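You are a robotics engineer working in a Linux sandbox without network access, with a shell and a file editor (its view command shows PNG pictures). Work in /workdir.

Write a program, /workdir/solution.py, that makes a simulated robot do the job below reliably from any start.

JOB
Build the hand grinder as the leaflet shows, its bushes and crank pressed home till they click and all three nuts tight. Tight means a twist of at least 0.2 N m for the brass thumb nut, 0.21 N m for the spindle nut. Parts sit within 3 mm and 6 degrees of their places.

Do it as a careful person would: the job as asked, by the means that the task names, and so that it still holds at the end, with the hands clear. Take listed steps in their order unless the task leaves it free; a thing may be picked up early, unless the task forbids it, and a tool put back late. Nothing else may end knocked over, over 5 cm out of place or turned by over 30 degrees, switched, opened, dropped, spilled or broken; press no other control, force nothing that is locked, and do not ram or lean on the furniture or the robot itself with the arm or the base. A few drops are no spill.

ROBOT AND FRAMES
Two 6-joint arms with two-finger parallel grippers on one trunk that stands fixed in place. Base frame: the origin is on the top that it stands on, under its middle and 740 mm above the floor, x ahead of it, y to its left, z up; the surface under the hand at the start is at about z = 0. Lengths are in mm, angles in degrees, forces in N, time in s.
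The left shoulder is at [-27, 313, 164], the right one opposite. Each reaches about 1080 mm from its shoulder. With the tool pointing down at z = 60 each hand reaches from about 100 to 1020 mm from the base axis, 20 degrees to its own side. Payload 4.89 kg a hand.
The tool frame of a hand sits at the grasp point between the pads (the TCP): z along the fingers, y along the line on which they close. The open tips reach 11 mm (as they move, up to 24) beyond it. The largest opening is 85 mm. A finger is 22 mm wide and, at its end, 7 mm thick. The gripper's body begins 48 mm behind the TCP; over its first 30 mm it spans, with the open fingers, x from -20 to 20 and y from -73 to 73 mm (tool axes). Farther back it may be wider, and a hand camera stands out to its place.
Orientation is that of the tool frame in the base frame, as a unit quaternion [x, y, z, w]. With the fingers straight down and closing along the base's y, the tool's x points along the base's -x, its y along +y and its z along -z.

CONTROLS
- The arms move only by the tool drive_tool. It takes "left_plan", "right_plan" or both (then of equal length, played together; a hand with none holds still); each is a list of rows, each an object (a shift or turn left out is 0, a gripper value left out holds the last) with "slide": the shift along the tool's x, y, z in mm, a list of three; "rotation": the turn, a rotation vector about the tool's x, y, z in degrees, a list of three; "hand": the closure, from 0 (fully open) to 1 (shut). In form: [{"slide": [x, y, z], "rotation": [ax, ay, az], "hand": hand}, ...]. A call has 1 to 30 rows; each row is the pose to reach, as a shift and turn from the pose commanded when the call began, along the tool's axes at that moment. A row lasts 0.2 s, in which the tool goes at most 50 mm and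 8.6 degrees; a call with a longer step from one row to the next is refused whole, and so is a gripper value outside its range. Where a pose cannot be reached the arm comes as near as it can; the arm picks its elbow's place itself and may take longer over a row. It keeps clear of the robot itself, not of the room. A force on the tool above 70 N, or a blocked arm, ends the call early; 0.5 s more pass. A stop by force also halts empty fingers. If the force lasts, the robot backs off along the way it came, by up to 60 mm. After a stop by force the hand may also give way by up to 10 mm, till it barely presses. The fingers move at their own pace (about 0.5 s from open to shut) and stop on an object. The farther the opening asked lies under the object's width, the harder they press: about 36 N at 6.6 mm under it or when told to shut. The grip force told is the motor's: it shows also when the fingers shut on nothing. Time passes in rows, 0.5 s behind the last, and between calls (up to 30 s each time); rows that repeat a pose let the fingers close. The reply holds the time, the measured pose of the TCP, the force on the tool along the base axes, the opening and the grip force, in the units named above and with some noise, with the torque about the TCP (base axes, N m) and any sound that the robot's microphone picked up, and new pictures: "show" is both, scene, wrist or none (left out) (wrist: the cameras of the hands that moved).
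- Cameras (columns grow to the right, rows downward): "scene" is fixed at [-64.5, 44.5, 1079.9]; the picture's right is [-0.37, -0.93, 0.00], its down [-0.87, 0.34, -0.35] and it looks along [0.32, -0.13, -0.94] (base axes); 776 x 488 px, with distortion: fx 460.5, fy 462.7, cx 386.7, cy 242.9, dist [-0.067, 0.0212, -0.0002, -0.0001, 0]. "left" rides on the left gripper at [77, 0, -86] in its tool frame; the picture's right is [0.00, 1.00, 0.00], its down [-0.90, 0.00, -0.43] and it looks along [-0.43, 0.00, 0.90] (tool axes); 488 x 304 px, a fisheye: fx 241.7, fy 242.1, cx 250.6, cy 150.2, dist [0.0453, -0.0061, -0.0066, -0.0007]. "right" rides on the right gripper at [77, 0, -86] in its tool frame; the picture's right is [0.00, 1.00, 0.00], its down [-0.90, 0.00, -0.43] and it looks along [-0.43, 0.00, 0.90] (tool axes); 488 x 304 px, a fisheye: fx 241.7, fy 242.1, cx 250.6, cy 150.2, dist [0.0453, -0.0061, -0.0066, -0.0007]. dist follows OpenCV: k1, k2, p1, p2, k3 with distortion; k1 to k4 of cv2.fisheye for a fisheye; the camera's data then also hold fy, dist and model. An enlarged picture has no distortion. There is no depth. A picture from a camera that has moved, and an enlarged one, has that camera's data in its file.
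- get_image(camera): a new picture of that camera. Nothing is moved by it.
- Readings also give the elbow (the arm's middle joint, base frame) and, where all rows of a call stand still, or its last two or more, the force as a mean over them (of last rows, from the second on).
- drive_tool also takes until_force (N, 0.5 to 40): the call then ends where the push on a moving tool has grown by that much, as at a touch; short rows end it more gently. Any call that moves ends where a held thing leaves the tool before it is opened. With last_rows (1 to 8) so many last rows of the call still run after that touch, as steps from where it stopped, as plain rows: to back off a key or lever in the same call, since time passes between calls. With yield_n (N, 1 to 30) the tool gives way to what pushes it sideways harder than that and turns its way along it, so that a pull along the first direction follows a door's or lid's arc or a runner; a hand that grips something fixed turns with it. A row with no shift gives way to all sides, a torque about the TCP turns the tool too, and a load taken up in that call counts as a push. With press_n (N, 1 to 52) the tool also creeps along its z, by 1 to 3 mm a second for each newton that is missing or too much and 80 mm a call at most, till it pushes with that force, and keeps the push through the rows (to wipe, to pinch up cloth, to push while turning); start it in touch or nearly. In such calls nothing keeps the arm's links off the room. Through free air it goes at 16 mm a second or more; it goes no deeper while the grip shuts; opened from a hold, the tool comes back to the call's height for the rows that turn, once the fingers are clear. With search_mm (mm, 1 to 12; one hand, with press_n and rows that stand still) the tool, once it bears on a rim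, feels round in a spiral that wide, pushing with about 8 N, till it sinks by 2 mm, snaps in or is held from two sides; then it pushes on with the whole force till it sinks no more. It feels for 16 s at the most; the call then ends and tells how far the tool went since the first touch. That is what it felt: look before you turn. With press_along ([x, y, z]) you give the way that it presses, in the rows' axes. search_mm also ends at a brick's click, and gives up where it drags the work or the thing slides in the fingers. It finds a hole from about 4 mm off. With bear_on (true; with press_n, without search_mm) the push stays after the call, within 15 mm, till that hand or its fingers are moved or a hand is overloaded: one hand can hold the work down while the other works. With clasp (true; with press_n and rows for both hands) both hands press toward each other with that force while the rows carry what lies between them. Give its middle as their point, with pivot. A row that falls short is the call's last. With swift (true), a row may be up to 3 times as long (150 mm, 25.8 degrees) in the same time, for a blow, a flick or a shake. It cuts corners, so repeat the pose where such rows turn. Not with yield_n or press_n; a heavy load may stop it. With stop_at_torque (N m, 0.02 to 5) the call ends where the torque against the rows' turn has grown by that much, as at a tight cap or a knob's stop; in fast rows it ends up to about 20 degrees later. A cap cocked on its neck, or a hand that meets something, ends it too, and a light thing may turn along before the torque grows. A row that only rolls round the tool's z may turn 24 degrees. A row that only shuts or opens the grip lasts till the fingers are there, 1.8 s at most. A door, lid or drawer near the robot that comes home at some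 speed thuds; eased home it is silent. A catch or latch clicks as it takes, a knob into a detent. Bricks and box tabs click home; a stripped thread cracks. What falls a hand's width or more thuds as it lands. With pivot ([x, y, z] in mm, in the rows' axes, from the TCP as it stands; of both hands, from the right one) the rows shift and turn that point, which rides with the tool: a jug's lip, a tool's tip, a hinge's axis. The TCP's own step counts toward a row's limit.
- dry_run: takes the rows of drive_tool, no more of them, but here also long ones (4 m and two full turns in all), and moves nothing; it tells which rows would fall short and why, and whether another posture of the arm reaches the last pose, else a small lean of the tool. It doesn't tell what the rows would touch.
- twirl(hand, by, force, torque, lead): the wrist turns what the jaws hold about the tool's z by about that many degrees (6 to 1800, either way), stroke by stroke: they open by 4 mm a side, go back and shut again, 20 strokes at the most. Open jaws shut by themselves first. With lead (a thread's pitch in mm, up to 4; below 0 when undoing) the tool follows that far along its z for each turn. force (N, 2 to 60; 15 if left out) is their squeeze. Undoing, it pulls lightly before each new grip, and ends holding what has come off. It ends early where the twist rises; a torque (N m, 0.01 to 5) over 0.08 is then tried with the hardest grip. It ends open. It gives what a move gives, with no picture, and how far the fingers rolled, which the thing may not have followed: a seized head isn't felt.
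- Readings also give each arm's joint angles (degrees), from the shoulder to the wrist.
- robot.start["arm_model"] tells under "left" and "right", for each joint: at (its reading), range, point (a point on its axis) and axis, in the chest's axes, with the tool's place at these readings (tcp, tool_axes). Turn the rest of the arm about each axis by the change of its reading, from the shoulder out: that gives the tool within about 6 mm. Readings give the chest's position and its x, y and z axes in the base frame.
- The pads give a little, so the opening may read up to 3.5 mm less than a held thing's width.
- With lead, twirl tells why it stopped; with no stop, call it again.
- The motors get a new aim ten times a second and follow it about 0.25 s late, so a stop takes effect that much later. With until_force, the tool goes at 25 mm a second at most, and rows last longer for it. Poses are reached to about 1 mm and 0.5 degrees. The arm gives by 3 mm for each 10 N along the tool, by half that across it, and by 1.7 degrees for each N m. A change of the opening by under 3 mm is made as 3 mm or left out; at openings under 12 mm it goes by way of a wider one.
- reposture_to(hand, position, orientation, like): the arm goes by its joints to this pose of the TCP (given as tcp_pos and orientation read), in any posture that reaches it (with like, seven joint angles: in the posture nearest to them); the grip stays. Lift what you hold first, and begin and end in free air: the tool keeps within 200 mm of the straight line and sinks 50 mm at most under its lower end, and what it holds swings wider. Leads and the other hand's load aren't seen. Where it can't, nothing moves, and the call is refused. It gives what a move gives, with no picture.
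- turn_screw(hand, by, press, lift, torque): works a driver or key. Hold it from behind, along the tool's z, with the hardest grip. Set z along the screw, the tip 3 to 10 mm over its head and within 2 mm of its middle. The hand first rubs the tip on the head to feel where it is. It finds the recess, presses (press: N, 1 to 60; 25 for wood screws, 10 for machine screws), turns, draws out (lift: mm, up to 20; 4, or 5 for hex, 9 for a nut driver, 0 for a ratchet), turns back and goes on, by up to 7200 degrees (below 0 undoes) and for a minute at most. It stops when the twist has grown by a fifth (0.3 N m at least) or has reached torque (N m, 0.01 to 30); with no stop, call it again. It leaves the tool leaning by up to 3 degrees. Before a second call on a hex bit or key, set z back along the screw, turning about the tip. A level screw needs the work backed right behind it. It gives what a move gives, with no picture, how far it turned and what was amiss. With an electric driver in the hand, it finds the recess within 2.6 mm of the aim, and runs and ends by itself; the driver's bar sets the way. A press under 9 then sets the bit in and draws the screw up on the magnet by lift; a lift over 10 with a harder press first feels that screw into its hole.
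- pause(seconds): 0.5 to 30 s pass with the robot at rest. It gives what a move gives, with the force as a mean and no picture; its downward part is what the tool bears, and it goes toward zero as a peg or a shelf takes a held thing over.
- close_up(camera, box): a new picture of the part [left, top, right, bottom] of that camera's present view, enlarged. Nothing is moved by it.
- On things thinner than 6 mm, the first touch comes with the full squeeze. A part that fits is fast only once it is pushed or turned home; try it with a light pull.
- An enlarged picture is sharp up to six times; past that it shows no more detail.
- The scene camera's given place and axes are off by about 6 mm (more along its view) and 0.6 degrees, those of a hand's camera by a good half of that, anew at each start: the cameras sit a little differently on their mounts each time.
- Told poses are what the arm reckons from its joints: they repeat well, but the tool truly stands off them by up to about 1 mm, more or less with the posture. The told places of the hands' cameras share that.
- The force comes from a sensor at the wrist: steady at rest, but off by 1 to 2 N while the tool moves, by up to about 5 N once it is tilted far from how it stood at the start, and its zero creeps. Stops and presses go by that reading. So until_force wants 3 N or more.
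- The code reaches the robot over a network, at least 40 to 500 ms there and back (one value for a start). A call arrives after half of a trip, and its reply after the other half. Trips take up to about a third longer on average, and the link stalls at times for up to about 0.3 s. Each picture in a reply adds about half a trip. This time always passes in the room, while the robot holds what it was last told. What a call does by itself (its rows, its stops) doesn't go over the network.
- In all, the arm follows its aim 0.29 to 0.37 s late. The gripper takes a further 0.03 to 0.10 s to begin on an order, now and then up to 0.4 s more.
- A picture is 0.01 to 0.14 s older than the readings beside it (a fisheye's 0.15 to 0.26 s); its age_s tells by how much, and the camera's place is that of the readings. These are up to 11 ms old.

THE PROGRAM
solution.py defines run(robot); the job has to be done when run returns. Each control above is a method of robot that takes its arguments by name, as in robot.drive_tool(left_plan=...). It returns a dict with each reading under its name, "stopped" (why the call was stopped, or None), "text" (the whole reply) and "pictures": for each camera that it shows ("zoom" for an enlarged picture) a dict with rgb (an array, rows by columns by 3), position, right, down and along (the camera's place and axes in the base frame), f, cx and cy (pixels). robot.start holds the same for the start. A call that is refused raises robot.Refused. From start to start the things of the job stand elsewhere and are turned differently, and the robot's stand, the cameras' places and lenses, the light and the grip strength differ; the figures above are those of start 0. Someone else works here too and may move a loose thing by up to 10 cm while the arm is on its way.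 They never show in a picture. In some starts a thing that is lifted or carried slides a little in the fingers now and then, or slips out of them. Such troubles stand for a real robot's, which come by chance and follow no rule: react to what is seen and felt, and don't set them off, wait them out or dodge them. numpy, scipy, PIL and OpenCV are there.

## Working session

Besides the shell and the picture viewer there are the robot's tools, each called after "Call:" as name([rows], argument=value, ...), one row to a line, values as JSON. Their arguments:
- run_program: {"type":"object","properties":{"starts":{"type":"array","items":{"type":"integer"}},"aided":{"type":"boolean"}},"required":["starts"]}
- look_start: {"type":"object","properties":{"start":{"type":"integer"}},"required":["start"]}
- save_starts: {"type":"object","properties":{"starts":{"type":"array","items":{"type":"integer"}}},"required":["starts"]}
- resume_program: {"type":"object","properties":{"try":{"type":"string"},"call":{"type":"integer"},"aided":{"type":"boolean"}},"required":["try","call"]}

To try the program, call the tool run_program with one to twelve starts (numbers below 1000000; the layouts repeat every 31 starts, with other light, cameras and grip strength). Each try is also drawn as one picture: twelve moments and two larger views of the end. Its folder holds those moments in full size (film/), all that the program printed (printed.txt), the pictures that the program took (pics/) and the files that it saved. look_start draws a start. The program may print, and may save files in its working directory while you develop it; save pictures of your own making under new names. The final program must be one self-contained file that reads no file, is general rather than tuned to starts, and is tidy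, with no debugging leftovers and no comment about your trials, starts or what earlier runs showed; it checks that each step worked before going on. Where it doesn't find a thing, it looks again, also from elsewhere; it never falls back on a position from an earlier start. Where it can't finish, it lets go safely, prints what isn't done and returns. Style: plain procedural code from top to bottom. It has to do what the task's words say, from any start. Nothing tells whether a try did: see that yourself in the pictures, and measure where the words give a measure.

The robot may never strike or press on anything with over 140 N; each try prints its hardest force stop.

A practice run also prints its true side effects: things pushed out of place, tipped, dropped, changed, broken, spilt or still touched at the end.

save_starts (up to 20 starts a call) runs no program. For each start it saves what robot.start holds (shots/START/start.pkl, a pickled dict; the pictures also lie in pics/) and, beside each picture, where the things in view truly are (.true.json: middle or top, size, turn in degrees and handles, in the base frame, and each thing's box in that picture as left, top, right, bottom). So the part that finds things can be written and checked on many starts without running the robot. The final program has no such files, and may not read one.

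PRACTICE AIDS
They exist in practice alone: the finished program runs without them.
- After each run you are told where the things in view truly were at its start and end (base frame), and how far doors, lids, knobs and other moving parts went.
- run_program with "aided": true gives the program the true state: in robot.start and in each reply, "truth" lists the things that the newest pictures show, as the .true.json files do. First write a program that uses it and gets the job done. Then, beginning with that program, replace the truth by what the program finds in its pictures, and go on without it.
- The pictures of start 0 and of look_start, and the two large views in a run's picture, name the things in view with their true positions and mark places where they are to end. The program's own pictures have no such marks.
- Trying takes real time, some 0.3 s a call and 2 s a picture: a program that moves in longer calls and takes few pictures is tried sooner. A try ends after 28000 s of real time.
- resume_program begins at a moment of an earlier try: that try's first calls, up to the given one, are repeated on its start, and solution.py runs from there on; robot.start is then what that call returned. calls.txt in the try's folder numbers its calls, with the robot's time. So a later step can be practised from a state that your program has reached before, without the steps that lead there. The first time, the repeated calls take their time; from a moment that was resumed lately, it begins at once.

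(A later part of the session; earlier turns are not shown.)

```bash
cd /workdir && grep -c REFUSED runs/04[2-7]*/log.txt | grep -v ":0"; for r in 047_start96 047_start105; do grep -B3 -A22 "take(.*False" runs/$r/log.txt | grep "take(\|inspect ->" | cut -c1-150 | head -3; done; cat src/30_fit.py; awk 'length>120{print FILENAME": "FNR}' src/*.py | tr '\n' ' '
```

```text
[416 689s]  inspect -> bridge(455.7,-69.5,-0.0 t0.0 y-86)s0.86   
[423 698s]  take(bridge(455.7,-69.5,-0.0 t0.0 y-86)s0.86 plan[right c47 w32 b32 pitch0 tool(455.7,-69.5,24.8 t180.0 y-86)]) -> False gap 43.7 cpu4 
[429 710s]  inspect -> bridge(440.3,-6.7,8.5 t179.8 y-87)s0.81  cpu6 
[97 205s]  inspect -> bush(148.3,134.6,0.0 t0.0 y-0)s0.91   
[104 222s]  take(bush(148.3,134.6,0.0 t0.0 y-0)s0.91 plan[left c71 w22.6 b32 pitch0 tool(148.3,134.6,39.1 t180.0 y84)]) -> False gap 35.0  
[120 249s]  inspect -> None  cpu4 
# ------------------------------------------------------------------ fitting shapes to pictures
# A view is an undistorted picture with its camera's pose and the hand that is in it.


def project(view, points):
    local = apply(inverse(view["pose"]), points)
    return local[:, :2] / np.maximum(local[:, 2:], 1.0) * view["f"] + view["centre"]


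def on_level(view, pixels, z):
    """Where the rays through these pixels meet the level plane at height z."""
    rays = np.c_[(np.atleast_2d(pixels) - view["centre"]) / view["f"], np.ones(len(np.atleast_2d(pixels)))]
    rays = rays @ view["pose"][:3, :3].T
    eye = view["pose"][:3, 3]
    return eye + rays * ((z - eye[2]) / np.minimum(rays[:, 2], -0.05))[:, None]


def unblocked(points, seen, eye, blockers):
    """Which of the points that count as seen lie behind none of the (shape, pose) blockers."""
    for shape, pose in blockers:
        back = inverse(pose)
        seen[seen] = ~hidden(shape, apply(back, points[seen]), apply(back, eye))
    return seen


def in_sight(view, points, blockers):
    """Which points lie inside the picture and behind neither the hand nor the blockers."""
    pixels = project(view, points)
    seen = np.all((pixels > 4) & (pixels < np.array(view["smooth"].shape[1::-1]) - 5), axis=1)
    return unblocked(points, seen, view["pose"][:3, 3], list(blockers) + view["blockers"])


def edges(view, shape, pose, others=()):
    """The points of a shape's edges that the view shows, and their tangents, in the shape's frame."""
    eye = apply(inverse(pose), view["pose"][:3, 3])
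    step = 3.0 * size(eye) / view["f"]
    points, tangents, probes = [], [], []
    for prism in shape:
        ring, along = tooth_outline(prism) if prism["teeth"] else outline(prism, step)
        facing = prism["high"] if eye[2] > prism["high"] else prism["low"]
        for z in (facing,) if prism["teeth"] or prism["colour"] == "bore" else (prism["low"], prism["high"]):
            points.append(at_height(ring, z))
            tangents.append(at_height(along, 0))
            probes.append(points[-1] + (0, 0, (0.9 if z == prism["high"] else -0.9) * (prism["colour"] == "bore")))
        if prism["teeth"] or prism["colour"] == "bore":
            continue
        to_eye = eye[:2] - prism["at"]
        if prism["corner"] == 0:
            feet = prism["half"] * np.array([(1, 1), (1, -1), (-1, 1), (-1, -1)])
        elif prism["corner"] == prism["half"].max() < size(to_eye):
            angle = np.arctan2(to_eye[1], to_eye[0]) + np.arccos(prism["corner"] / size(to_eye)) * np.array([-1, 1])
            feet = prism["corner"] * np.c_[np.cos(angle), np.sin(angle)]
        else:
            continue
        count = int(min(40, (prism["high"] - prism["low"]) * size(to_eye) / size(eye) / step))
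        for z in prism["low"] + (np.arange(count) + 0.5) / max(count, 1) * (prism["high"] - prism["low"]):
            points.append(at_height(feet + prism["at"], z))
            tangents.append(np.tile([0.0, 0.0, 1.0], (len(feet), 1)))
            probes.append(points[-1])
    seen = in_sight(view, apply(pose, np.vstack(probes)), [(shape, pose)] + list(others))
    return np.vstack(points)[seen], np.vstack(tangents)[seen]


def pixels_and_normals(view, points, tangents):
    pixels = project(view, points)
    along = project(view, points + 0.2 * tangents) - pixels
    along /= np.maximum(np.hypot(along[:, 0], along[:, 1]), 1e-9)[:, None]
    return pixels, np.c_[-along[:, 1], along[:, 0]]


def sample(image, pixels):
    pixels = pixels.astype(np.float32)
    return cv2.remap(image, pixels[..., 0], pixels[..., 1], cv2.INTER_LINEAR, borderMode=cv2.BORDER_REPLICATE)


def contrast(view, pixels, normals, reach):
    """How sharply the colour changes across each edge point, at offsets of -reach..reach pixels."""
    offsets = np.arange(-reach - 0.5, reach + 1.0)
    profile = sample(view["smooth"], pixels[:, None] + offsets[None, :, None] * normals[:, None])
    return np.linalg.norm(np.diff(profile, axis=1), axis=2) / (profile.mean((1, 2))[:, None] + 30)


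def nearest_edges(view, pixels, normals, spread):
    """For each edge point the offset of the likeliest edge in the picture, and the trust in it."""
    reach = int(2.5 * spread) + 2
    slope = contrast(view, pixels, normals, reach)
    before, middle, after = slope[:, :-2], slope[:, 1:-1], slope[:, 2:]
    offset = np.arange(1 - reach, reach) + 0.5 * (after - before) / np.maximum(2 * middle - before - after, 1e-6)
    offset = np.clip(offset, -reach, reach)
    trust = middle ** 2 / (middle ** 2 + view["faint"] ** 2) * np.exp(-0.5 * (offset / spread) ** 2)
    trust[(middle < before) | (middle < after)] = 0
    best = (np.arange(len(pixels)), trust.argmax(1))
    return offset[best], trust[best]


def support(view, shape, pose, others=()):
    """The share of the shape's visible edges that the picture bears out."""
    points, tangents = edges(view, shape, pose, others)
    if len(points) < 12:
        return 0.0
    pixels, normals = pixels_and_normals(view, apply(pose, points), tangents @ pose[:3, :3].T)
    spread = np.hypot(1.0, 0.3 * view["f"] / size(pose[:3, 3] - view["pose"][:3, 3]))
    return float(nearest_edges(view, pixels, normals, spread)[1].mean())


def slide_to_edges(view, shape, pose, axes, reach, others=()):
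    """Tries all shifts of up to reach along two axes and gives the pose whose edges agree best."""
    points, tangents = edges(view, shape, pose, others)
    if len(points) < 12:
        return pose
    keep = slice(None, None, 1 + len(points) // 400)
    points, tangents = apply(pose, points[keep]), tangents[keep] @ pose[:3, :3].T
    pixels, normals = pixels_and_normals(view, points, tangents)
    rates = np.array([((project(view, points + axis) - pixels) * normals).sum(1) for axis in axes])
    span = int(reach * np.hypot(*rates).max()) + 2
    slope = contrast(view, pixels, normals, span)
    slope = slope ** 2 / (slope ** 2 + 4 * view["faint"] ** 2)
    steps = np.linspace(-reach, reach, 2 * min(span, 40) + 1)
    shifts = np.array([(a, b) for a in steps for b in steps if np.hypot(a, b) <= reach])
    columns = np.clip(np.rint(shifts @ rates).astype(int) + span, 0, 2 * span)
    return frame(shifts[slope[np.arange(len(points)), columns].mean(1).argmax()] @ np.array(axes)) @ pose


def fit(views, shape, pose, give, axes=None, others=(), reach=1.3):
    """Draws a shape onto the edges within reach in the views; give is its freedom along and about the axes."""
    axes = np.eye(3) if axes is None else axes
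    middle = np.mean([np.r_[p["at"], (p["low"] + p["high"]) / 2] for p in shape], axis=0)
    widest = np.clip(reach * views[0]["f"] / size(apply(pose, middle) - views[0]["pose"][:3, 3]), 3, 9)
    moved = np.zeros(6)
    for round_, spread in enumerate([*np.geomspace(widest, 1, 3 + int(widest / 2)), 1, 1]):
        if round_ % 3 == 0:
            shown = [(view, *edges(view, shape, pose, others)) for view in views]
        centre = apply(pose, middle)
        normal_matrix = np.diag(1.0 / np.maximum(give, 1e-4) ** 2)
        pull = -normal_matrix @ moved
        for view, points, tangents in shown:
            if len(points) < 6:
                continue
            points = apply(pose, points)
            pixels, normals = pixels_and_normals(view, points, tangents @ pose[:3, :3].T)
            offset, trust = nearest_edges(view, pixels, normals, spread)
            rate = np.array([((project(view, points + 0.1 * axis) - pixels) * normals).sum(1) * 10
                             for axis in axes.T]).T
            rate = np.c_[rate, np.cross((points - centre) @ axes, rate) * np.pi / 180]
            error = np.hypot(0.8, 0.15 * view["f"] / size(centre - view["pose"][:3, 3]))
            trust *= 25 / (trust.sum() + 40) / error ** 2
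            normal_matrix += rate.T @ (rate * trust[:, None])
            pull += rate.T @ (offset * trust)
        change = np.linalg.solve(normal_matrix, pull)
        moved += change
        pose = frame(centre + axes @ change[:3], axes @ change[3:]) @ frame(-centre) @ pose
    return pose


src/40_move.py: 209 src/40_move.py: 212 src/40_move.py: 274 src/40_move.py: 282 src/50_measure.py: 44 src/50_measure.py: 77 src/52_find.py: 11 src/52_find.py: 149 src/52_find.py: 214 src/52_find.py: 252 src/52_find.py: 256 src/56_watch.py: 154 src/56_watch.py: 253 src/56_watch.py: 265 src/56_watch.py: 272 src/56_watch.py: 306 src/60_grasp.py: 125 src/60_grasp.py: 143 src/60_grasp.py: 183 src/70_steps.py: 75 src/70_steps.py: 117 src/70_steps.py: 310 src/70_steps.py: 530 
```

```bash
cd /workdir; ls; wc -l src/*.py; cat solution.py; cat dev/ed.py; cat dev/drv.py
```

```text
dev
log.txt
pics
runs
shots
solution.py
src
start0
tmp
   199 src/10_shapes.py
   101 src/20_arm.py
   154 src/30_fit.py
   353 src/40_move.py
    87 src/50_measure.py
   274 src/52_find.py
    96 src/54_room.py
   312 src/56_watch.py
   196 src/60_grasp.py
   541 src/70_steps.py
    33 src/90_run.py
  2346 total
import sys; sys.path.insert(0,'/workdir/dev')
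import drop
def run(robot): drop.run(robot,4,200)
def sub(path,a,b,n=1):
    s=open('/workdir/'+path).read(); assert s.count(a)==n,(path,a,s.count(a)); open('/workdir/'+path,'w').write(s.replace(a,b))
"""Development driver: runs the program with logging."""
import sys; sys.path.insert(0,'/workdir/dev')
import lib, time, pickle, traceback, numpy as np, cv2
from aid import NAMES, true_pose
G=lib.__dict__
LOG=open('log.txt','w'); DEPTH=[0]; R=[None]; T0=time.time()
FAILS=[]
def log(*a):
    note=f" !{len(FAILS)} travels failed, first {FAILS[0]}" if FAILS else ''; FAILS.clear()
    print(f"[{R[0].n} {R[0].t:.0f}s]"+' '*DEPTH[0],*a,note,file=LOG,flush=True)
def P(pose): return f"({pose[0,3]:.1f},{pose[1,3]:.1f},{pose[2,3]:.1f} t{lib.tilt_of(pose):.1f} y{lib.heading(pose[:2,0]):.0f})"
def short(x):
    if isinstance(x,dict):
        if 'grip' in x: return f"plan[{x['hand']} c{x['cost']:.0f} w{x['width']} b{x['back']} pitch{180-lib.tilt_of(x['grip']):.0f} tool{P(x['pose']@x['grip'])}]"
        if 'rgb' in x: return 'view'
        if 'name' in x: return f"{x['name']}{P(x['pose'])}"+(f"s{x['sure']:.2f}" if 'sure' in x else '')
    if isinstance(x,np.ndarray): return P(x) if x.shape==(4,4) else str(np.round(x).astype(int).tolist()) if x.size<7 else f"{len(x)}pts"
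    if isinstance(x,(list,tuple)):
        if len(x) and isinstance(x[0],dict) and 'rgb' in x[0]: return f"{len(x)}views"
        if len(x)>3 and not isinstance(x[0],dict): return f"[{len(x)}]"
        return '['+' '.join(short(e) for e in x)+']'
    if isinstance(x,(float,np.floating)): return f"{x:.2f}"
    if isinstance(x,Robot) or callable(x): return ''
    return str(x)
def truth_note(thing):
    ts=[t for t in R[0].truth.values() if NAMES.get(t['name'])==thing['name']]
    if not ts: return ''
    pts=lib.apply(thing['pose'],lib.part_skin(thing['name'])); c=(pts.min(0)+pts.max(0))/2
    t=min(ts,key=lambda t:np.linalg.norm(c-t['centre']))
    return f"true{t['centre']} tilt{t['tilt']} yaw{t['yaw']} z{t['foot_top_z']}"
class Robot:
    def __init__(s,r): s.r=r; s.Refused=r.Refused; s.start=r.start; s.n=0; s.t=0; s.truth={}; s.pics=0; s.take(r.start)
    def take(s,r):
        for t in r.get('truth') or (): s.truth[(t['name'],tuple(t['centre']))]=t
    def fresh(s,hand):
        if s.start.get('truth'): s.truth={}; s.get_image(camera=hand)
    def __getattr__(s,k):
        f=getattr(s.r,k)
        def g(**kw):
            try: r=f(**kw)
            except s.Refused as e: log('REFUSED',k,str(e)[:200]); raise
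            s.n+=1; s.t=r.get('t') or s.t; s.take(r); s.pics+=k=='close_up'
            opts={a:b for a,b in kw.items() if not a.endswith('_plan') and a!='press_along'}
            extra=[l[:170] for l in r['text'].split('\n') if l and not l.startswith(('left','right','chest','t:','truth','stops so far'))]
            if k=='dry_run' and 'fall short' in r['text']: log('DRY',r['text'][28:150].replace('\n',' '))
            if k=='twirl' and s.start.get('truth'):
                s.fresh(kw['hand']); log('truth',[(t['name'],t['centre'],t['yaw']) for t in s.truth.values() if any(w in t['name'] for w in('crank','spindle','bed','stone'))])
            extra=[e for e in extra if not e.startswith('hardest')]; rows=kw.get('left_plan') or kw.get('right_plan') or [{}]
            if k=='drive_tool' and rows[-1]=={'rotation':[0,0,lib.STROKE]}: opts['stroke']=1
            if k in('drive_tool','twirl') and (extra or 'press_n' in opts or 'stroke' in opts):
                h=kw.get('hand') or ('left' if 'left_plan' in kw else 'right')
                log(f"{k} {h} {opts} p={r.get(h+'_tcp_pos')} F={r.get(h+'_wrist_force')} T={r.get(h+'_ft_torque')} gap={r.get(h+'_finger_gap')} {extra}")
            return r
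        return g
def slim(v): return {k:x for k,x in v.items() if k not in('smooth','label','left','redness')}
def dump(name,**kw):
    pickle.dump({'arms':{h:{k:v for k,v in a.items() if k!='lens'} for h,a in lib.ARMS.items()},'things':lib.THINGS,'todo':lib.TO_DO,'n':R[0].n,'truth':list(R[0].truth.values()),**kw},open(f'{name}.pkl','wb'))
def safely(f,*a):
    try: return f(*a)
    except Exception as e: return 'HOOKFAIL '+repr(e)
def wrap(name,before=False,after=None,quiet=None,pre=None):
    f=G[name]
    def g(*a,**k):
        head=name+'('+' '.join(filter(None,[short(x) for x in a]))+')'
        if before: log(head)
        if pre: safely(pre,*a)
        t=time.process_time(); DEPTH[0]+=1
        try: r=f(*a,**k)
        except BaseException as e: DEPTH[0]-=1; log(name,'RAISED',type(e).__name__,e) if before else 0; raise
        DEPTH[0]-=1
        if not (quiet and quiet(r)): log(name if before else head,'->',short(r),safely(after,r,*a) if after else '',f"cpu{time.process_time()-t:.0f}" if time.process_time()-t>3 else '')
        return r
    G[name]=g
def after_measure(r,views,thing,*a):
    if r<0.5: dump(f'm{R[0].n}',views=[slim(v) for v in views],thing=thing)
    return P(thing['pose'])
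def after_inspect(r,robot,part):
    return ''
def after_height(r,robot,hand,part,seat):
    robot.fresh(hand); return truth_note(part)
def after_refit(r,robot,hand,side=()):
    a=lib.ARMS[hand]; robot.fresh(hand); dump(f'r{R[0].n}',views=[slim(v) for v in (*side,LAST[0])],hand=hand,old=OLD[0])
    return f"moved {np.round(a['load'][1][:3,3]-OLD[0][:3,3],1)} turned {np.round(lib.turn_of(a['load'][1]@lib.inverse(OLD[0])),1)} gap {a['gap']} {P(a['load'][0]['pose'])} {truth_note(a['load'][0])}"
LAST=[None]
OLD=[None]
def pre_refit(robot,hand,*_): OLD[0]=lib.ARMS[hand]['load'][1]
def pre_recover(robot,hand,*_):
    a=lib.ARMS[hand]; log('DROP',short(a['load'][0]),'low',round(lib.lowest(a['tool'],0,a['load'])),'from bed',round(lib.size((a['tool']-lib.named('bed')[0]['pose'])[:2,3]))); print('DROP',short(a['load'][0]))
def after_recover(r,robot,hand,*_):
    robot.fresh(hand); return [(t['name'],t['centre'],t['tilt']) for t in robot.truth.values() if t['tilt']>3]
def pre_stock(views,middle,radius,*_): dump(f's{R[0].n}',views=[slim(v) for v in views],middle=middle,radius=radius)
def after_survey(r,robot,*_):
    return ' '.join(short(t) for t in lib.THINGS if t['name'] not in lib.SEATS)
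def after_wrench(robot,h):
    robot.fresh(h); return [(t['name'],t['centre'],t['yaw']) for t in robot.truth.values() if any(w in t['name'] for w in('spindle','bed','stone'))]
def install():
    wrap('look_at_feet',True,after=lambda r,robot:' '.join(short(t) for t in lib.THINGS[2:])); wrap('clear_shoulders',quiet=lambda r:not r); wrap('shift_bed',quiet=lambda r:not r,after=lambda r,robot:short(lib.named('bed')[0]))
    wrap('survey',True,after_survey); wrap('mount',True,pre=lambda *a:dump(f'c{R[0].n}')); wrap('watch',quiet=lambda r:len(r)==2); wrap('take_stock',pre=pre_stock); wrap('find_bed')
    wrap('calibrate',after=lambda r,robot,hand,t:f"{np.round((lib.inverse(lib.CAMERA_MOUNT)@lib.ARMS[hand]['mount'])[:3,3],1)} {np.round(lib.turn_of(lib.inverse(lib.CAMERA_MOUNT)@lib.ARMS[hand]['mount']),2)} {P(t['pose'])}")
    wrap('confirm',after=lambda r,v,p:short(p)+' '+truth_note(p),pre=lambda v,p:dump(f'i{R[0].n}',views=[slim(x) for x in v],thing=p)); wrap('inspect',True); wrap('measure',after=after_measure); wrap('plan_move'); wrap('plan_relay'); wrap('plan_drag'); wrap('can_carry',quiet=lambda r:r); wrap('move_neighbour',True); wrap('take',after=lambda r,robot,p,plan:f"gap {lib.ARMS[plan['hand']]['gap']}")
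    wrap('refit_load',after=after_refit,pre=pre_refit); wrap('seek_bed',True); wrap('look_from_side'); wrap('bring',quiet=lambda r:r is not None); wrap('sink'); wrap('set_down',True); wrap('insert',True); wrap('height_over',after=after_height); wrap('sits',quiet=lambda r:r)
    wrap('press_home',True); wrap('tighten',True); wrap('hold_stone',after=lambda r,robot,h,*_:P(lib.ARMS[lib.OTHER[h]]['tool'])); wrap('wrench',after=lambda r,robot,h,*_:after_wrench(robot,h)); wrap('twirl_down'); wrap('recover',True,after=after_recover,pre=pre_recover); wrap('restock',True)
    tr=G['travel']
    def travel(robot,hand,goal):
        r=tr(robot,hand,goal)
        if not r: FAILS.append(hand[0]+P(goal))
        return r
    G['travel']=travel
    lk=G['look']
    def look(*a):
        LAST[0]=lk(*a); return LAST[0]
    G['look']=look
def run(robot,main=None):
    cv2.setNumThreads(1)
    R[0]=Robot(robot); install()
    try: (main or lib.run)(R[0])
    except Exception: log(traceback.format_exc()); print(traceback.format_exc()[-900:])
    dump('end'); print(f"todo {len(lib.TO_DO)} robot {R[0].t:.0f}s real {time.time()-T0:.0f}s cpu {time.process_time():.0f}s pics {R[0].pics}")
```

```bash
cd /workdir; cat src/70_steps.py src/90_run.py
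```

```text
# ------------------------------------------------------------------ the steps of the leaflet
# A seat tells how deep a part goes in, how much of that is left to press or screw, how far the part
# is turned to and fro to ease it in, and the turns that it may have on the bed.

SEATS = {
    "bush": (14, 13, 0, ANY), "pinion": (17, 0, 6, ANY), "double gear": (17, 0, 8, ANY), "drive gear": (17, 0, 8, ANY),
    "pillar": (83, 0, 6, ANY), "bridge": (61, 0, 0.3, (0, 180)), "thumb nut": (17, 7.5, 0, ANY),
    "flange": (49, 0, 6, ANY), "stone": (41, 0, 6, ANY), "tool rest": (47, 0, 1, (0, 180)),
    "crank": (15, 13, 0, (180,)), "spindle nut": (17, 7.5, 0, ANY),
}
STEPS = [
    ("bush", (46, 0, 15)), ("bush", (0, 0, 15)), ("bush", (-46, 0, 15)), ("pinion", (46, 0, 20.2)),
    ("double gear", (0, 0, 20.2)), ("pillar", (92, 0, 14.4)), ("pillar", (-92, 0, 14.4)),
    ("drive gear", (-46, 0, 20.2)), ("bridge", (0, 0, 70.6)), ("thumb nut", (92, 0, 80.8)),
    ("thumb nut", (-92, 0, 80.8)), ("flange", (46, 0, 83)), ("stone", (46, 0, 91)), ("flange", (46, 0, 107.3)),
    ("spindle nut", (46, 0, 115.3)), ("tool rest", (46, -44, 14.6)), ("crank", (-46, 0, 98)),
]
TO_DO = []
TIGHT = 0.4  # N m
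LEAD, STROKE = 1.25, 30.0


def can_carry(robot, part, plan):
    """Whether the robot has nothing against the way that a part is to go once it is gripped."""
    hand, ends, rise, tool = plan["hand"], plan["ends"], plan["rise"], part["pose"] @ plan["grip"]
    lifted, load = frame(plan["lift"]) @ tool, (part, inverse(plan["grip"]))
    if reachable(robot, hand, [tool, lifted]):
        for _, k in islice(ranked(hand, ends, plan["width"] + 7, standing(part), plan["back"], rise), 5):
            poses = route(hand, lifted, raised(ends[k], rise), plan["width"], load)
            if poses is None or reachable(robot, hand, [lifted, *poses, ends[k]]):
                return True
    return False


def take(robot, part, plan):
    """Grips a part as planned, if it is still there; tells whether the hand holds it."""
    hand, width = plan["hand"], plan["width"]
    arm, part["pose"] = ARMS[hand], plan["pose"]
    make_way(robot, hand, [part["pose"][:3, 3], plan["seats"][0][:3, 3]])
    if not is_calibrated(hand):
        calibrate(robot, hand, part)
    set_gap(robot, hand, plan["gap"])
    if not travel(robot, hand, backed(part["pose"] @ plan["grip"], plan["back"])) or not can_carry(robot, part, plan):
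        return False
    middle, radius = bulk(part)
    give = (1.5, 1.5, 0.1, 0.01, 0.01, 0.01 if part["name"] in ROUND else 1.5)
    if measure([look(robot, hand, middle, radius + 10)], part, 3, give) < 0.45:
        part["pose"] = plan["pose"]
        return False
    goal = part["pose"] @ plan["grip"]
    go_straight(robot, hand, backed(goal, plan["back"] - 12))
    if not go_straight(robot, hand, goal, 5, until_force=8) or apart(arm["tool"], goal)[0] < 1.5:
        set_gap(robot, hand, 0, 4)
        if -5 < arm["gap"] - width < 2.5:
            arm["load"] = part, inverse(arm["tool"]) @ part["pose"]
            return True
    let_go(robot, hand, plan["gap"], plan["back"])
    return False


def let_go(robot, hand, gap, back):
    arm = ARMS[hand]
    arm["load"] = None
    set_gap(robot, hand, gap)
    go_straight(robot, hand, backed(arm["aim"], back), 15)


def refit_load(robot, hand, side_views=()):
    """Sees how the part sits in the fingers, in which it may have slid; tells whether that is clear."""
    arm = ARMS[hand]
    part, axes = arm["load"][0], arm["tool"][:3, :3]
    middle, radius = bulk(part)
    views, shape, others, fits = [*side_views, look(robot, hand, middle, radius + 15)], part["shape"], neighbours(part), []
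    for reach, turn in ((0, 0), (24, 0), (24, -10), (24, 10), (24, -22), (24, 22), (24, -36), (24, 36)):
        pose = arm["tool"] @ frame((0, 0, 15), (0, turn, 0)) @ frame((0, 0, -15)) @ arm["load"][1]
        give = (3, 0.6, 3, 0.3, 8, 1) if reach else (1, 0.6, 0.4, 0.3, 1, 1)
        part["pose"] = slide_to_edges(views[0], shape, pose, axes.T[[0, 2]], reach, others) if reach else pose
        for _ in range(2):
            read_teeth(views, part, others)
            part["pose"] = fit(views, shape, part["pose"], np.array(give), axes, others)
        agreed = np.mean([support(view, shape, part["pose"], others) for view in views])
        fits.append((agreed - 0.025 * bool(reach) - abs(turn) / 500, part["pose"]))
        if len(fits) > 1 and max(agreed for agreed, _ in fits) > 0.75:
            break
    agreed, part["pose"] = max(fits, key=lambda fitted: fitted[0])
    read_teeth(views, part, others)
    arm["load"] = part, inverse(arm["tool"]) @ part["pose"]
    return agreed > 0.35


def locate_bed(robot, hand, spot):
    """Measures the bed anew from where the hand is; gives the view, or None if the bed isn't there."""
    bed, other = named("bed")[0], ARMS[OTHER[hand]]
    view, before = look(robot, hand, spot, 110), bed["pose"]
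    view["blockers"] += [(hand_shape(other["gap"]) + WRIST_SHAPE, other["tool"])] * bool(other["load"])
    for reach in (0, 14):
        bed["pose"] = raised(before, -before[2, 3])
        if measure([view], bed, reach, (2, 2, 0.3, 0.01, 0.01, 1.5)) > 0.45:
            return view
    bed["pose"] = before
    return None


def look_from_side(robot, hand):
    """A view of a hand's load from the other hand, set right by the bed in it; in a list that may be empty."""
    arm, bed = ARMS[hand], named("bed")[0]
    part, known_pose = arm["load"][0], bed["pose"]
    middle, points = bulk(part)[0], apply(arm["load"][1], part_skin(part["name"])[::3])

    def worth(tool):
        eye = (inverse(arm["tool"]) @ tool @ CAMERA_MOUNT)[:3, 3]
        shown = ~hidden(hand_shape(arm["gap"]) + WRIST_SHAPE, points, eye)
        return shown.mean() ** 2 * size(np.cross(eye, CAMERA_MOUNT[:3, 3])) / size(eye) ** 1.5

    tools = [viewpoint(middle, far, yaw, slant, 14) for far, yaw, slant in product((240, 320), range(0, 360, 20), (65, 45))]
    view = (go_to_one(robot, OTHER[hand], sorted(tools, key=worth, reverse=True))
            and locate_bed(robot, OTHER[hand], middle * (1, 1, 0.7)))
    make_way(robot, hand, [middle])
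    if not view:
        return []
    view["pose"], bed["pose"] = known_pose @ inverse(bed["pose"]) @ view["pose"], known_pose
    return [view]


def seek_bed(robot):
    """Finds the bed again after it has been moved."""
    bed = named("bed")[0]
    views = watch(robot, bench_points(bed["pose"][:3, 3], 200, 40), 380, least=3)
    found = find_bed(views)
    if not found:
        raise Trouble("the bed isn't found")
    bed["pose"] = found["pose"]
    measure(views, bed, 6, (4, 4, 0.1, 0.01, 0.01, 4))


def bring(robot, hand, seats, back, rise):
    """Carries the load to above one of the seats; gives that seat's number, or None."""
    arm = ARMS[hand]
    tools = [seat @ inverse(arm["load"][1]) for seat in seats]
    for _, k in islice(ranked(hand, tools, arm["gap"] + 8, standing(), back, rise), 5):
        if travel(robot, hand, raised(tools[k], rise)):
            return k
    return None


def sink(robot, hand, goal, force):
    """Lowers the load toward the goal till it bears on something; gives how much of the way is left."""
    arm = ARMS[hand]
    go_straight(robot, hand, raised(goal, min(arm["aim"][2, 3] - goal[2, 3], 12)), 4.5, until_force=force) \
        or go_straight(robot, hand, raised(goal, -2.5), 3, until_force=force)
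    return arm["tool"][2, 3] - goal[2, 3]


def set_down(robot, hand, back, places):
    """Puts the load down on the first of these places that can be reached, and lets go of it."""
    arm = ARMS[hand]

    def feasible(place):
        return raised(place, max(4 - lowest(place @ inverse(arm["load"][1]), arm["gap"]), 0))

    k = bring(robot, hand, [feasible(place) for place in places], back, 30)
    if k is None:
        return False
    refit_load(robot, hand)
    goal = feasible(places[k]) @ inverse(arm["load"][1])
    go_straight(robot, hand, raised(goal, 12), 15)
    sink(robot, hand, goal, 4)
    let_go(robot, hand, arm["gap"] + 12, back)
    return True


def insert(robot, hand, place, back):
    """Lowers the load into its place on the bed and eases it in; gives the seat, or None if it isn't in."""
    arm, bed = ARMS[hand], named("bed")[0]
    part = arm["load"][0]
    depth, rest, wiggle, turns = SEATS[part["name"]]
    depth = min(depth, 131 - place[2])
    seats = [frame(place, (0, 0, turn)) for turn in turns]
    for attempt in range(4):
        k = bring(robot, hand, [bed["pose"] @ seat for seat in seats], back, depth + 12)
        if k is None:
            return None
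        if not locate_bed(robot, hand, apply(bed["pose"], place)):
            seek_bed(robot)
            continue
        held = arm["load"][1]
        if attempt or tilt_of(arm["tool"]) < 150 or not refit_load(robot, hand) or max(apart(held, arm["load"][1])) > 5:
            arm["load"], part["pose"] = (part, held), arm["tool"] @ held
            if not refit_load(robot, hand, look_from_side(robot, hand)):
                continue
        goal = bed["pose"] @ seats[k] @ inverse(arm["load"][1])
        if arm_room(hand, goal) < 0 or hand_points(goal, arm["gap"])[:, 2].min() < 1:
            continue
        go_straight(robot, hand, raised(goal, max(depth + 4, arm["aim"][2, 3] - goal[2, 3] - 8)), 15)
        left = sink(robot, hand, goal, 4 if "nut" in part["name"] else 8)
        if attempt and left > depth - 1:
            drive(robot, hand, [{}] * 3, press_n=8, search_mm=4, press_along=(-arm["aim"][2, :3]).tolist())
            goal[:2, 3] = arm["aim"][:2, 3]
            left = sink(robot, hand, goal, 4)
        for push in (4, 6, 8, 10):
            if left < rest + 1.2 or left > depth - 1:
                break
            axis = apply(bed["pose"], place)
            poses = [frame(axis, (0, 0, wiggle * share * push / 4)) @ frame(-axis) @ arm["aim"]
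                     for share in (0.35, 0.7, 0.35, 0, -0.35, -0.7, -0.35, 0, 0, 0)]
            drive(robot, hand, rows_to(hand, poses), press_n=push, press_along=(-arm["aim"][2, :3]).tolist())
            left = arm["tool"][2, 3] - goal[2, 3]
        threadless = "nut" in part["name"] and left < 2
        if left < min(rest + 2, depth - 1) and not threadless:
            return seats[k]
        go_straight(robot, hand, raised(goal, depth + 12), 8)
        if threadless:
            arm["load"] = part, arm["load"][1] @ upside_down(part["name"])
            part["pose"] = arm["tool"] @ arm["load"][1]
            return None
    return None


def height_over(robot, hand, part, seat):
    """How far above its seat a part stands, as the hand's camera sees it; infinite if it isn't there."""
    bed, before = named("bed")[0], part["pose"]
    view = locate_bed(robot, hand, apply(bed["pose"] @ seat, top_of(part["name"]) / 2 * UP))
    if view:
        place, fits = bed["pose"] @ seat, []
        for rise in (1, 8, 15):
            part["pose"] = slide_to_edges(view, part["shape"], raised(place, rise), [UP, 0 * UP], 4, neighbours(part))
            give = (0.3, 0.3, 2, 0.5, 0.5, 0.01 if part["name"] in ROUND else 3)
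            fits.append((measure([view], part, 0, give), part["pose"]))
        agreed, part["pose"] = max(fits, key=lambda fitted: fitted[0])
        if agreed > 0.45:
            return part["pose"][2, 3] - place[2, 3]
    part["pose"] = before
    return np.inf


def sits(robot, hand, part, seat, limit):
    """Whether a part stands no higher than this above its seat; in doubt it is looked at from other sides."""
    for turn in (70, 140, None):
        if height_over(robot, hand, part, seat) < limit:
            return True
        spot = apply(named("bed")[0]["pose"] @ seat, top_of(part["name"]) / 2 * UP)
        yaw = heading(-ARMS[hand]["aim"][:2, 0])
        if turn is None or not go_to_one(robot, hand, [
                viewpoint(spot, far, yaw + side * more, slant, 14)
                for slant, far, more, side in product((40, 25), (200, 260), (turn, 105), (1, -1))]):
            return False


def stand_over(robot, tools, gap, things, back):
    """Brings a hand, opened so far, to behind the best of these poses; gives the hand and the pose."""
    spots = [tools[0][:3, 3]]
    options = [(cost + effort(hand, tools[k]) / 2, hand, tools[k]) for hand in SIDE if is_calibrated(hand)
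               for cost, k in islice(ranked(hand, tools, gap, things, back, back, parking(OTHER[hand], spots)[0]), 8)]
    for _, hand, tool in sorted(options, key=lambda option: option[0])[:8]:
        make_way(robot, hand, spots)
        set_gap(robot, hand, gap)
        if travel(robot, hand, backed(tool, back)):
            return hand, tool
    raise Trouble("no hand gets to its place")


def press_home(robot, part, seat):
    """Presses a bush or the crank into its seat with the shut fingers; tells whether it clicked home."""
    for force in (35, 45):
        place = named("bed")[0]["pose"] @ seat
        tools = [pointing_down(place[:3, 3] + (22 + tip_reach(0)) * UP, yaw) for yaw in ANY]
        hand, tool = stand_over(robot, tools, 0, standing(part), max(part["pose"][2, 3] - place[2, 3], 0) + 8)
        reply = drive(robot, hand, [{}] * 12, press_n=force)
        high = ARMS[hand]["tool"][2, 3] - tool[2, 3]
        go_straight(robot, hand, raised(tool, 40))
        if abs(high) < (2.5 if "heard" in reply["text"] else 0.9 if force > 40 else 0):
            return True
    return False


def twirl_down(robot, hand, lowest_tool):
    """Turns the nut between the fingers till it is tight or sinks no more; tells whether it is tight."""
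    arm = ARMS[hand]
    for _ in range(5):
        before = arm["tool"][2, 3]
        turn = float(np.clip((before - lowest_tool) * 360 / LEAD, 180, 1800))
        told = take_readings(robot.twirl(hand=hand, by=turn, force=28, torque=TIGHT, lead=LEAD))["text"]
        arm["aim"] = arm["tool"]
        if "stopped" in told or before - arm["tool"][2, 3] < 0.3 or arm["tool"][2, 3] < lowest_tool:
            break
    slipped_at = re.search(r"at about ([\d.]+) N m", told)
    return "rose to the torque" in told or bool(slipped_at) and float(slipped_at[1]) > 0.7 * TIGHT


def between_arms(hand, tool, other):
    """The least distance between the links of an arm and the links and the hand of the other."""
    mine, others = links(hand, posture(hand, tool)), links(OTHER[hand], posture(OTHER[hand], other))
    others = np.vstack([others, np.c_[hand_points(other, 60)[::12], np.zeros(len(hand_skin(60)[::12]))]])
    return (cdist(mine[:, :3], others[:, :3]) - mine[:, 3:] - others[:, 3]).min()


def stone_holds(nut, gap, step):
    """Ways for a hand to turn the nut while the other grips the stone from the side: hand and both poses."""
    stone, things, options = named("bed")[0]["pose"] @ frame(dict(STEPS)["stone"]), standing(), []
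    strokes = [frame(turn=(0, 0, turn)) for turn in np.linspace(0, STROKE, 4)]
    for hand in filter(is_calibrated, SIDE):
        holder, away, holds = OTHER[hand], parking(OTHER[hand], [stone[:3, 3]])[0], []
        tools = [tool for tool in (nut @ frame(turn=(0, 0, yaw)) for yaw in ANY)
                 if min(arm_room(hand, pose, away) for pose in (tool, tool @ strokes[-1], backed(tool, 130))) > 0]
        for yaw, pitch in product(range(0, 360, step), (-76, -69, -62, -55, 76, 90)) if tools else ():
            side = stone @ frame(turn=(0, 0, yaw)) @ grip_pose(6, 56, pitch, 7.5)
            free = min(arm_room(holder, backed(side, far), backed(nut, 200)) for far in (0, 70))
            room = min(room_at(hand_points(backed(side, far), 68), 0, things) for far in (0, 20, 40, 70)) if free > 0 else 0
            holds += [(150 / (room + 1) + 150 / (free + 8), side)] if room > 1.5 else []
        for cost, side in sorted(holds, key=lambda option: option[0])[:20]:
            pairs = []
            for tool in tools:
                free = min(between_arms(hand, tool, side), between_arms(holder, side, tool), AMPLE + 10) - 10
                if free > 0 and min(arm_room(holder, backed(side, 70), backed(tool, 130)),
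                                    arm_room(hand, backed(tool, 130), backed(side, 70))) > 0:
                    swept = [new_thing("hand", tool @ stroke, hand_shape(gap) + WRIST_SHAPE) for stroke in strokes]
                    room = room_at(hand_points(side, 62), 0, swept)
                    pairs += [(cost + 150 / room + 150 / (free + 8), hand, tool, side)] if room > 3 else []
            options += sorted(pairs, key=lambda option: option[0])[:1]
    return [option[1:] for option in sorted(options, key=lambda option: option[0])]


def hold_stone(robot, hand, tool, side):
    """Brings a hand to above the nut and lets the other grip the stone; tells whether it holds it."""
    holder = OTHER[hand]
    make_way(robot, hand, [tool[:3, 3]])
    set_gap(robot, holder, 68)
    if not (travel(robot, hand, backed(tool, 130)) and travel(robot, holder, backed(side, 70))
            and reachable(robot, holder, line(ARMS[holder]["aim"], side, 10))):
        return False
    go_straight(robot, holder, backed(side, 50))
    if not go_straight(robot, holder, side, 5, until_force=8):
        set_gap(robot, holder, 0, 4)
        if abs(ARMS[holder]["gap"] - 55) < 4 and reachable(robot, hand, line(ARMS[hand]["aim"], tool, 10)):
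            return True
    let_go(robot, holder, 68, 70)
    return False


def wrench(robot, hand, tool, gap, lowest_tool):
    """Turns the nut in short strokes and feels the twist at the end of each; tells whether it is tight."""
    arm, turns, firm = ARMS[hand], np.linspace(0, STROKE, 7)[1:].tolist(), 0
    if go_straight(robot, hand, tool, 5, until_force=8):
        return False
    for _ in range(12 + int(max(tool[2, 3] - lowest_tool, 0) * 360 / STROKE / LEAD)):
        idle = arm["twist"]
        set_gap(robot, hand, 0, 4)
        drive(robot, hand, [{"rotation": [0, 0, turn]} for turn in turns + [STROKE] * 3])
        twist = arm["twist"] - idle
        set_gap(robot, hand, gap, 3)
        firm += twist > 0.7 * TIGHT
        if twist > TIGHT or firm > 1:
            return True
        down = STROKE * LEAD / 360 * bool(arm["tool"][2, 3] > lowest_tool)
        drive(robot, hand, [{"rotation": [0, 0, -turn], "slide": [0, 0, down]} for turn in turns + [STROKE] * 2])
    return False


def tighten_held(robot, part, seat, grip, gap):
    """Tightens the nut on the spindle, which turns along unless its stone is held; tells whether it is tight."""
    place = named("bed")[0]["pose"] @ seat
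    nut = raised(place, max(part["pose"][2, 3] - place[2, 3], 0)) @ grip
    for hand, tool, side in (option for step in (10, 3) for option in stone_holds(nut, gap, step)[:5]):
        set_gap(robot, hand, gap)
        if hold_stone(robot, hand, tool, side):
            go_straight(robot, hand, backed(tool, 24), 15)
            tight = wrench(robot, hand, tool, gap, (place @ grip)[2, 3])
            go_straight(robot, hand, backed(tool, 130), 15)
            let_go(robot, OTHER[hand], 68, 70)
            make_way(robot, hand, [place[:3, 3]])
            if tight:
                return hand
    raise Trouble("the spindle nut can't be tightened")


def tighten(robot, part, seat):
    """Screws a nut down; tells whether it is tight in its place."""
    width, bed = HOLDS[part["name"]][0]["width"], named("bed")[0]
    grip, on_spindle = grip_pose(8, width, 0), part["name"] == "spindle nut"
    for _ in range(4):
        place = raised(bed["pose"] @ seat, max(part["pose"][2, 3] - seat[2, 3], 0))
        tools = [place @ frame(turn=(0, 0, yaw)) @ grip for yaw in ANY]
        hand, tool = stand_over(robot, tools, width + 8, standing(part), 24)
        if height_over(robot, hand, part, seat) < np.inf:
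            tool = frame(part["pose"][:3, 3] - place[:3, 3]) @ tool
        go_straight(robot, hand, tool, 5, until_force=8)
        lowest_tool = (seat @ grip)[2, 3] - (0.5 if on_spindle else 2)
        tight = (twirl_down(robot, hand, lowest_tool)
                 or not on_spindle and wrench(robot, hand, ARMS[hand]["aim"], width + 8, lowest_tool))
        let_go(robot, hand, max(width + 8, ARMS[hand]["gap"]), 40)
        if on_spindle and sits(robot, hand, part, seat, 12):
            hand, tight = tighten_held(robot, part, seat, grip, width + 8), True
        if sits(robot, hand, part, seat, 2.5 if tight else 12) == tight:
            return tight
    if sits(robot, hand, part, seat, 4):
        raise Trouble(f"the {part['name']} doesn't get tight")
    return False


def build_in(part, seat):
    """Makes a part one with the bed."""
    bed = named("bed")[0]
    for prism in part["shape"]:
        ends = np.sort(apply(seat, [(*prism["at"], prism["low"]), (*prism["at"], prism["high"])])[:, 2])
        bed["shape"].append({**prism, "at": apply(seat, (*prism["at"], 0))[:2], "low": ends[0], "high": ends[1],
                             "phase": prism["phase"] + heading(seat[:2, 0])})
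    bed.pop("ball", None)
    forget(part)


def recover(robot, hand, seats, gap):
    """Looks for the part that has slipped out of a hand; gives its seat if it has fallen into that."""
    arm, bed = ARMS[hand], named("bed")[0]
    part, arm["load"] = arm["load"][0], None
    set_gap(robot, hand, gap)
    go_straight(robot, hand, backed(arm["aim"], 50), 15)
    for seat in sorted(seats, key=lambda seat: sum(apart(bed["pose"] @ seat, part["pose"])))[:1]:
        above = size((bed["pose"] @ seat - part["pose"])[:2, 3]) < 12
        if above and sits(robot, hand, part, seat, SEATS[part["name"]][1] + 2.8):
            return seat
    forget(part)
    go_straight(robot, hand, raised(arm["aim"], max(140 - lowest(arm["aim"], 0), 0)))
    set_gap(robot, hand, 85)
    for radius in (130, 320, 900):
        if any(found["name"] == part["name"] for found in restock(robot, bulk(part)[0], radius, [part["name"]])):
            break
    return None


def move_neighbour(robot, part):
    """Takes away the nearest of the loose parts that may keep the fingers from this one."""
    points = apply(part["pose"], part_skin(part["name"]))
    near = [(room_at(points, 25, [other]), other) for other in standing(part) if other["name"] in SEATS]
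    room, other = min(near, key=lambda pair: pair[0], default=(AMPLE, None))
    other = room < AMPLE and inspect(robot, other)
    if other:
        put_in(robot, other, None, [])


def put_in(robot, part, place, spoilt):
    """Takes a part to its place, if any, or else to a better spot on the bench; gives the seat that it is in."""
    name, bed = part["name"], named("bed")[0]
    depth, rest, _, turns = SEATS[name]
    seats = [frame(place, (0, 0, turn)) for turn in turns if place]
    forget_doubles(part)
    direct = place and plan_move(part, [bed["pose"] @ seat for seat in seats], min(depth, 131 - place[2]) + 12, spoilt)
    plan = direct or plan_relay(part, spoilt)
    if plan is None:
        spoilt.clear()
        if place:
            move_neighbour(robot, part)
        restock(robot, bulk(part)[0], 130)
        return None
    hand, back, source = plan["hand"], plan["back"], plan["pose"] @ plan["grip"]
    spoilt.append((hand, source))
    try:
        if not take(robot, part, plan):
            return None
        go_straight(robot, hand, frame(plan["lift"]) @ ARMS[hand]["aim"], 8)
        seat = insert(robot, hand, place, back) if direct else None
        if seat is not None:
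            let_go(robot, hand, plan["width"] + 7, back + 10)
            return seat if sits(robot, hand, part, seat, rest + 2.8) else None
        places = free_places(part, resting(name, 180 * (part["pose"][2, 2] < -0.5), 0)) if direct else plan["seats"]
        if not set_down(robot, hand, back, places) and not set_down(robot, hand, back, [plan["pose"]]):
            if apart(ARMS[hand]["aim"], source)[0] > 70:
                raise Trouble(f"the {name} can't be put down")
            sink(robot, hand, source, 4)
            let_go(robot, hand, plan["gap"], back)
        return None
    except Slipped:
        spoilt.pop()
        return recover(robot, hand, seats, plan["width"] + 7)


def mount(robot, name, place):
    """Does one step: fetches a part, puts it in its place, makes it fast and checks it."""
    spoilt = []
    for _ in range(12):
        part = fetch(robot, name)
        seat = put_in(robot, part, place, spoilt)
        if seat is not None and (not SEATS[name][1] or (tighten if "nut" in name else press_home)(robot, part, seat)):
            build_in(part, seat)
            return
    raise Trouble(f"the {name} doesn't go into its place")


# ------------------------------------------------------------------ making room for the shoulders


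def shoulder_room(points):
    """How far points keep from the rings that the housings of the shoulders sweep."""
    out = np.array([np.linalg.norm((points - foot(hand))[:, :2], axis=1) for hand in SIDE])
    return np.hypot(out - HOUSING_ASIDE, points[:, 2] - SHOULDER).min() - HOUSING


def in_the_way():
    """The loose parts that keep an arm from swinging."""
    return [part for part in standing() if part["name"] in SEATS
            and shoulder_room(apply(part["pose"], part_skin(part["name"]))) < 0]


def clear_shoulders(robot):
    """Moves the loose parts that keep an arm from swinging to free spots; tells whether there were any."""
    spoilt, count = [], len(in_the_way())
    for attempt in range(3 * count):
        parts = in_the_way()
        part = parts and inspect(robot, parts[attempt % len(parts)])
        if any(part is other for other in in_the_way()):
            put_in(robot, part, None, spoilt)
    return count > 0


def shift_bed(robot):
    """Slides the bed a little by its socket if the grinder would keep an arm from swinging; tells whether it did."""
    bed = named("bed")[0]
    grinder = np.vstack([apply(raised(frame(place, (0, 0, SEATS[name][3][0])), SEATS[name][1]), part_skin(name)[::3])
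                         for name, place in STEPS if place[2] > 70])

    def room(move):
        beside = room_at(apply(bed["pose"] @ move, part_skin("bed")[::3]), 0, standing(bed) + [MAST, FEET])
        return min(shoulder_room(apply(bed["pose"] @ move, grinder)), beside - 3)

    if shoulder_room(apply(bed["pose"], grinder)) > 3:
        return False
    move = max((frame(shift, (0, 0, turn)) for shift in shift_grid(42, (0,), 7) for turn in (-20, 0, 20)),
               key=lambda move: room(move) - sum(apart(move, np.eye(4))) / 20)
    grips = [frame((46, -44, 0), (0, 0, turn)) @ grip_pose(38, 22, pitch) for turn in range(0, 360, 90) for pitch in (0, 25, -25)]
    hand, tool = stand_over(robot, [bed["pose"] @ grip for grip in grips], 36, standing(), 45)
    grip = inverse(bed["pose"]) @ tool
    if locate_bed(robot, hand, bed["pose"][:3, 3]):
        go_straight(robot, hand, backed(bed["pose"] @ grip, 32))
        if not go_straight(robot, hand, bed["pose"] @ grip, 5, until_force=8):
            set_gap(robot, hand, 0, 4)
            go_straight(robot, hand, raised(bed["pose"] @ move @ grip, 2), 4, until_force=38)
            moved = ARMS[hand]["tool"] @ inverse(grip)
            bed["pose"] = frame(moved[:3, 3] * (1, 1, 0), (0, 0, heading(moved[:2, 0])))
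        let_go(robot, hand, 36, 45)
    return True


def clear_hands(robot):
    """Puts down what a hand still holds and parks both arms."""
    for hand, arm in ARMS.items():
        try:
            if arm["load"]:
                part = arm["load"][0]
                if not set_down(robot, hand, 40, free_places(part, resting(part["name"], 0, 0))):
                    sink(robot, hand, raised(arm["aim"], -lowest(arm["aim"], arm["gap"], arm["load"])), 4)
                    let_go(robot, hand, arm["gap"] + 12, 40)
            elif arm["grip"] > 10 and arm["gap"] > 3:
                let_go(robot, hand, arm["gap"] + 12, 70)
        except Slipped:
            arm["load"] = None
    for hand in SIDE:
        make_way(robot, hand, [bed["pose"][:3, 3] for bed in named("bed")] or [np.array([300.0, 0, 0])])


def run(robot):
    wake(robot)
    TO_DO[:] = STEPS
    try:
        survey(robot, look_at_feet(robot))
        if shift_bed(robot) | clear_shoulders(robot):
            survey(robot)
        while TO_DO:
            clear_shoulders(robot)
            mount(robot, *TO_DO[0])
            TO_DO.pop(0)
    except (Trouble, robot.Refused) as trouble:
        print(f"Stopped: {trouble}. Not done: {', '.join(name for name, _ in TO_DO)}.")
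    clear_hands(robot)
```

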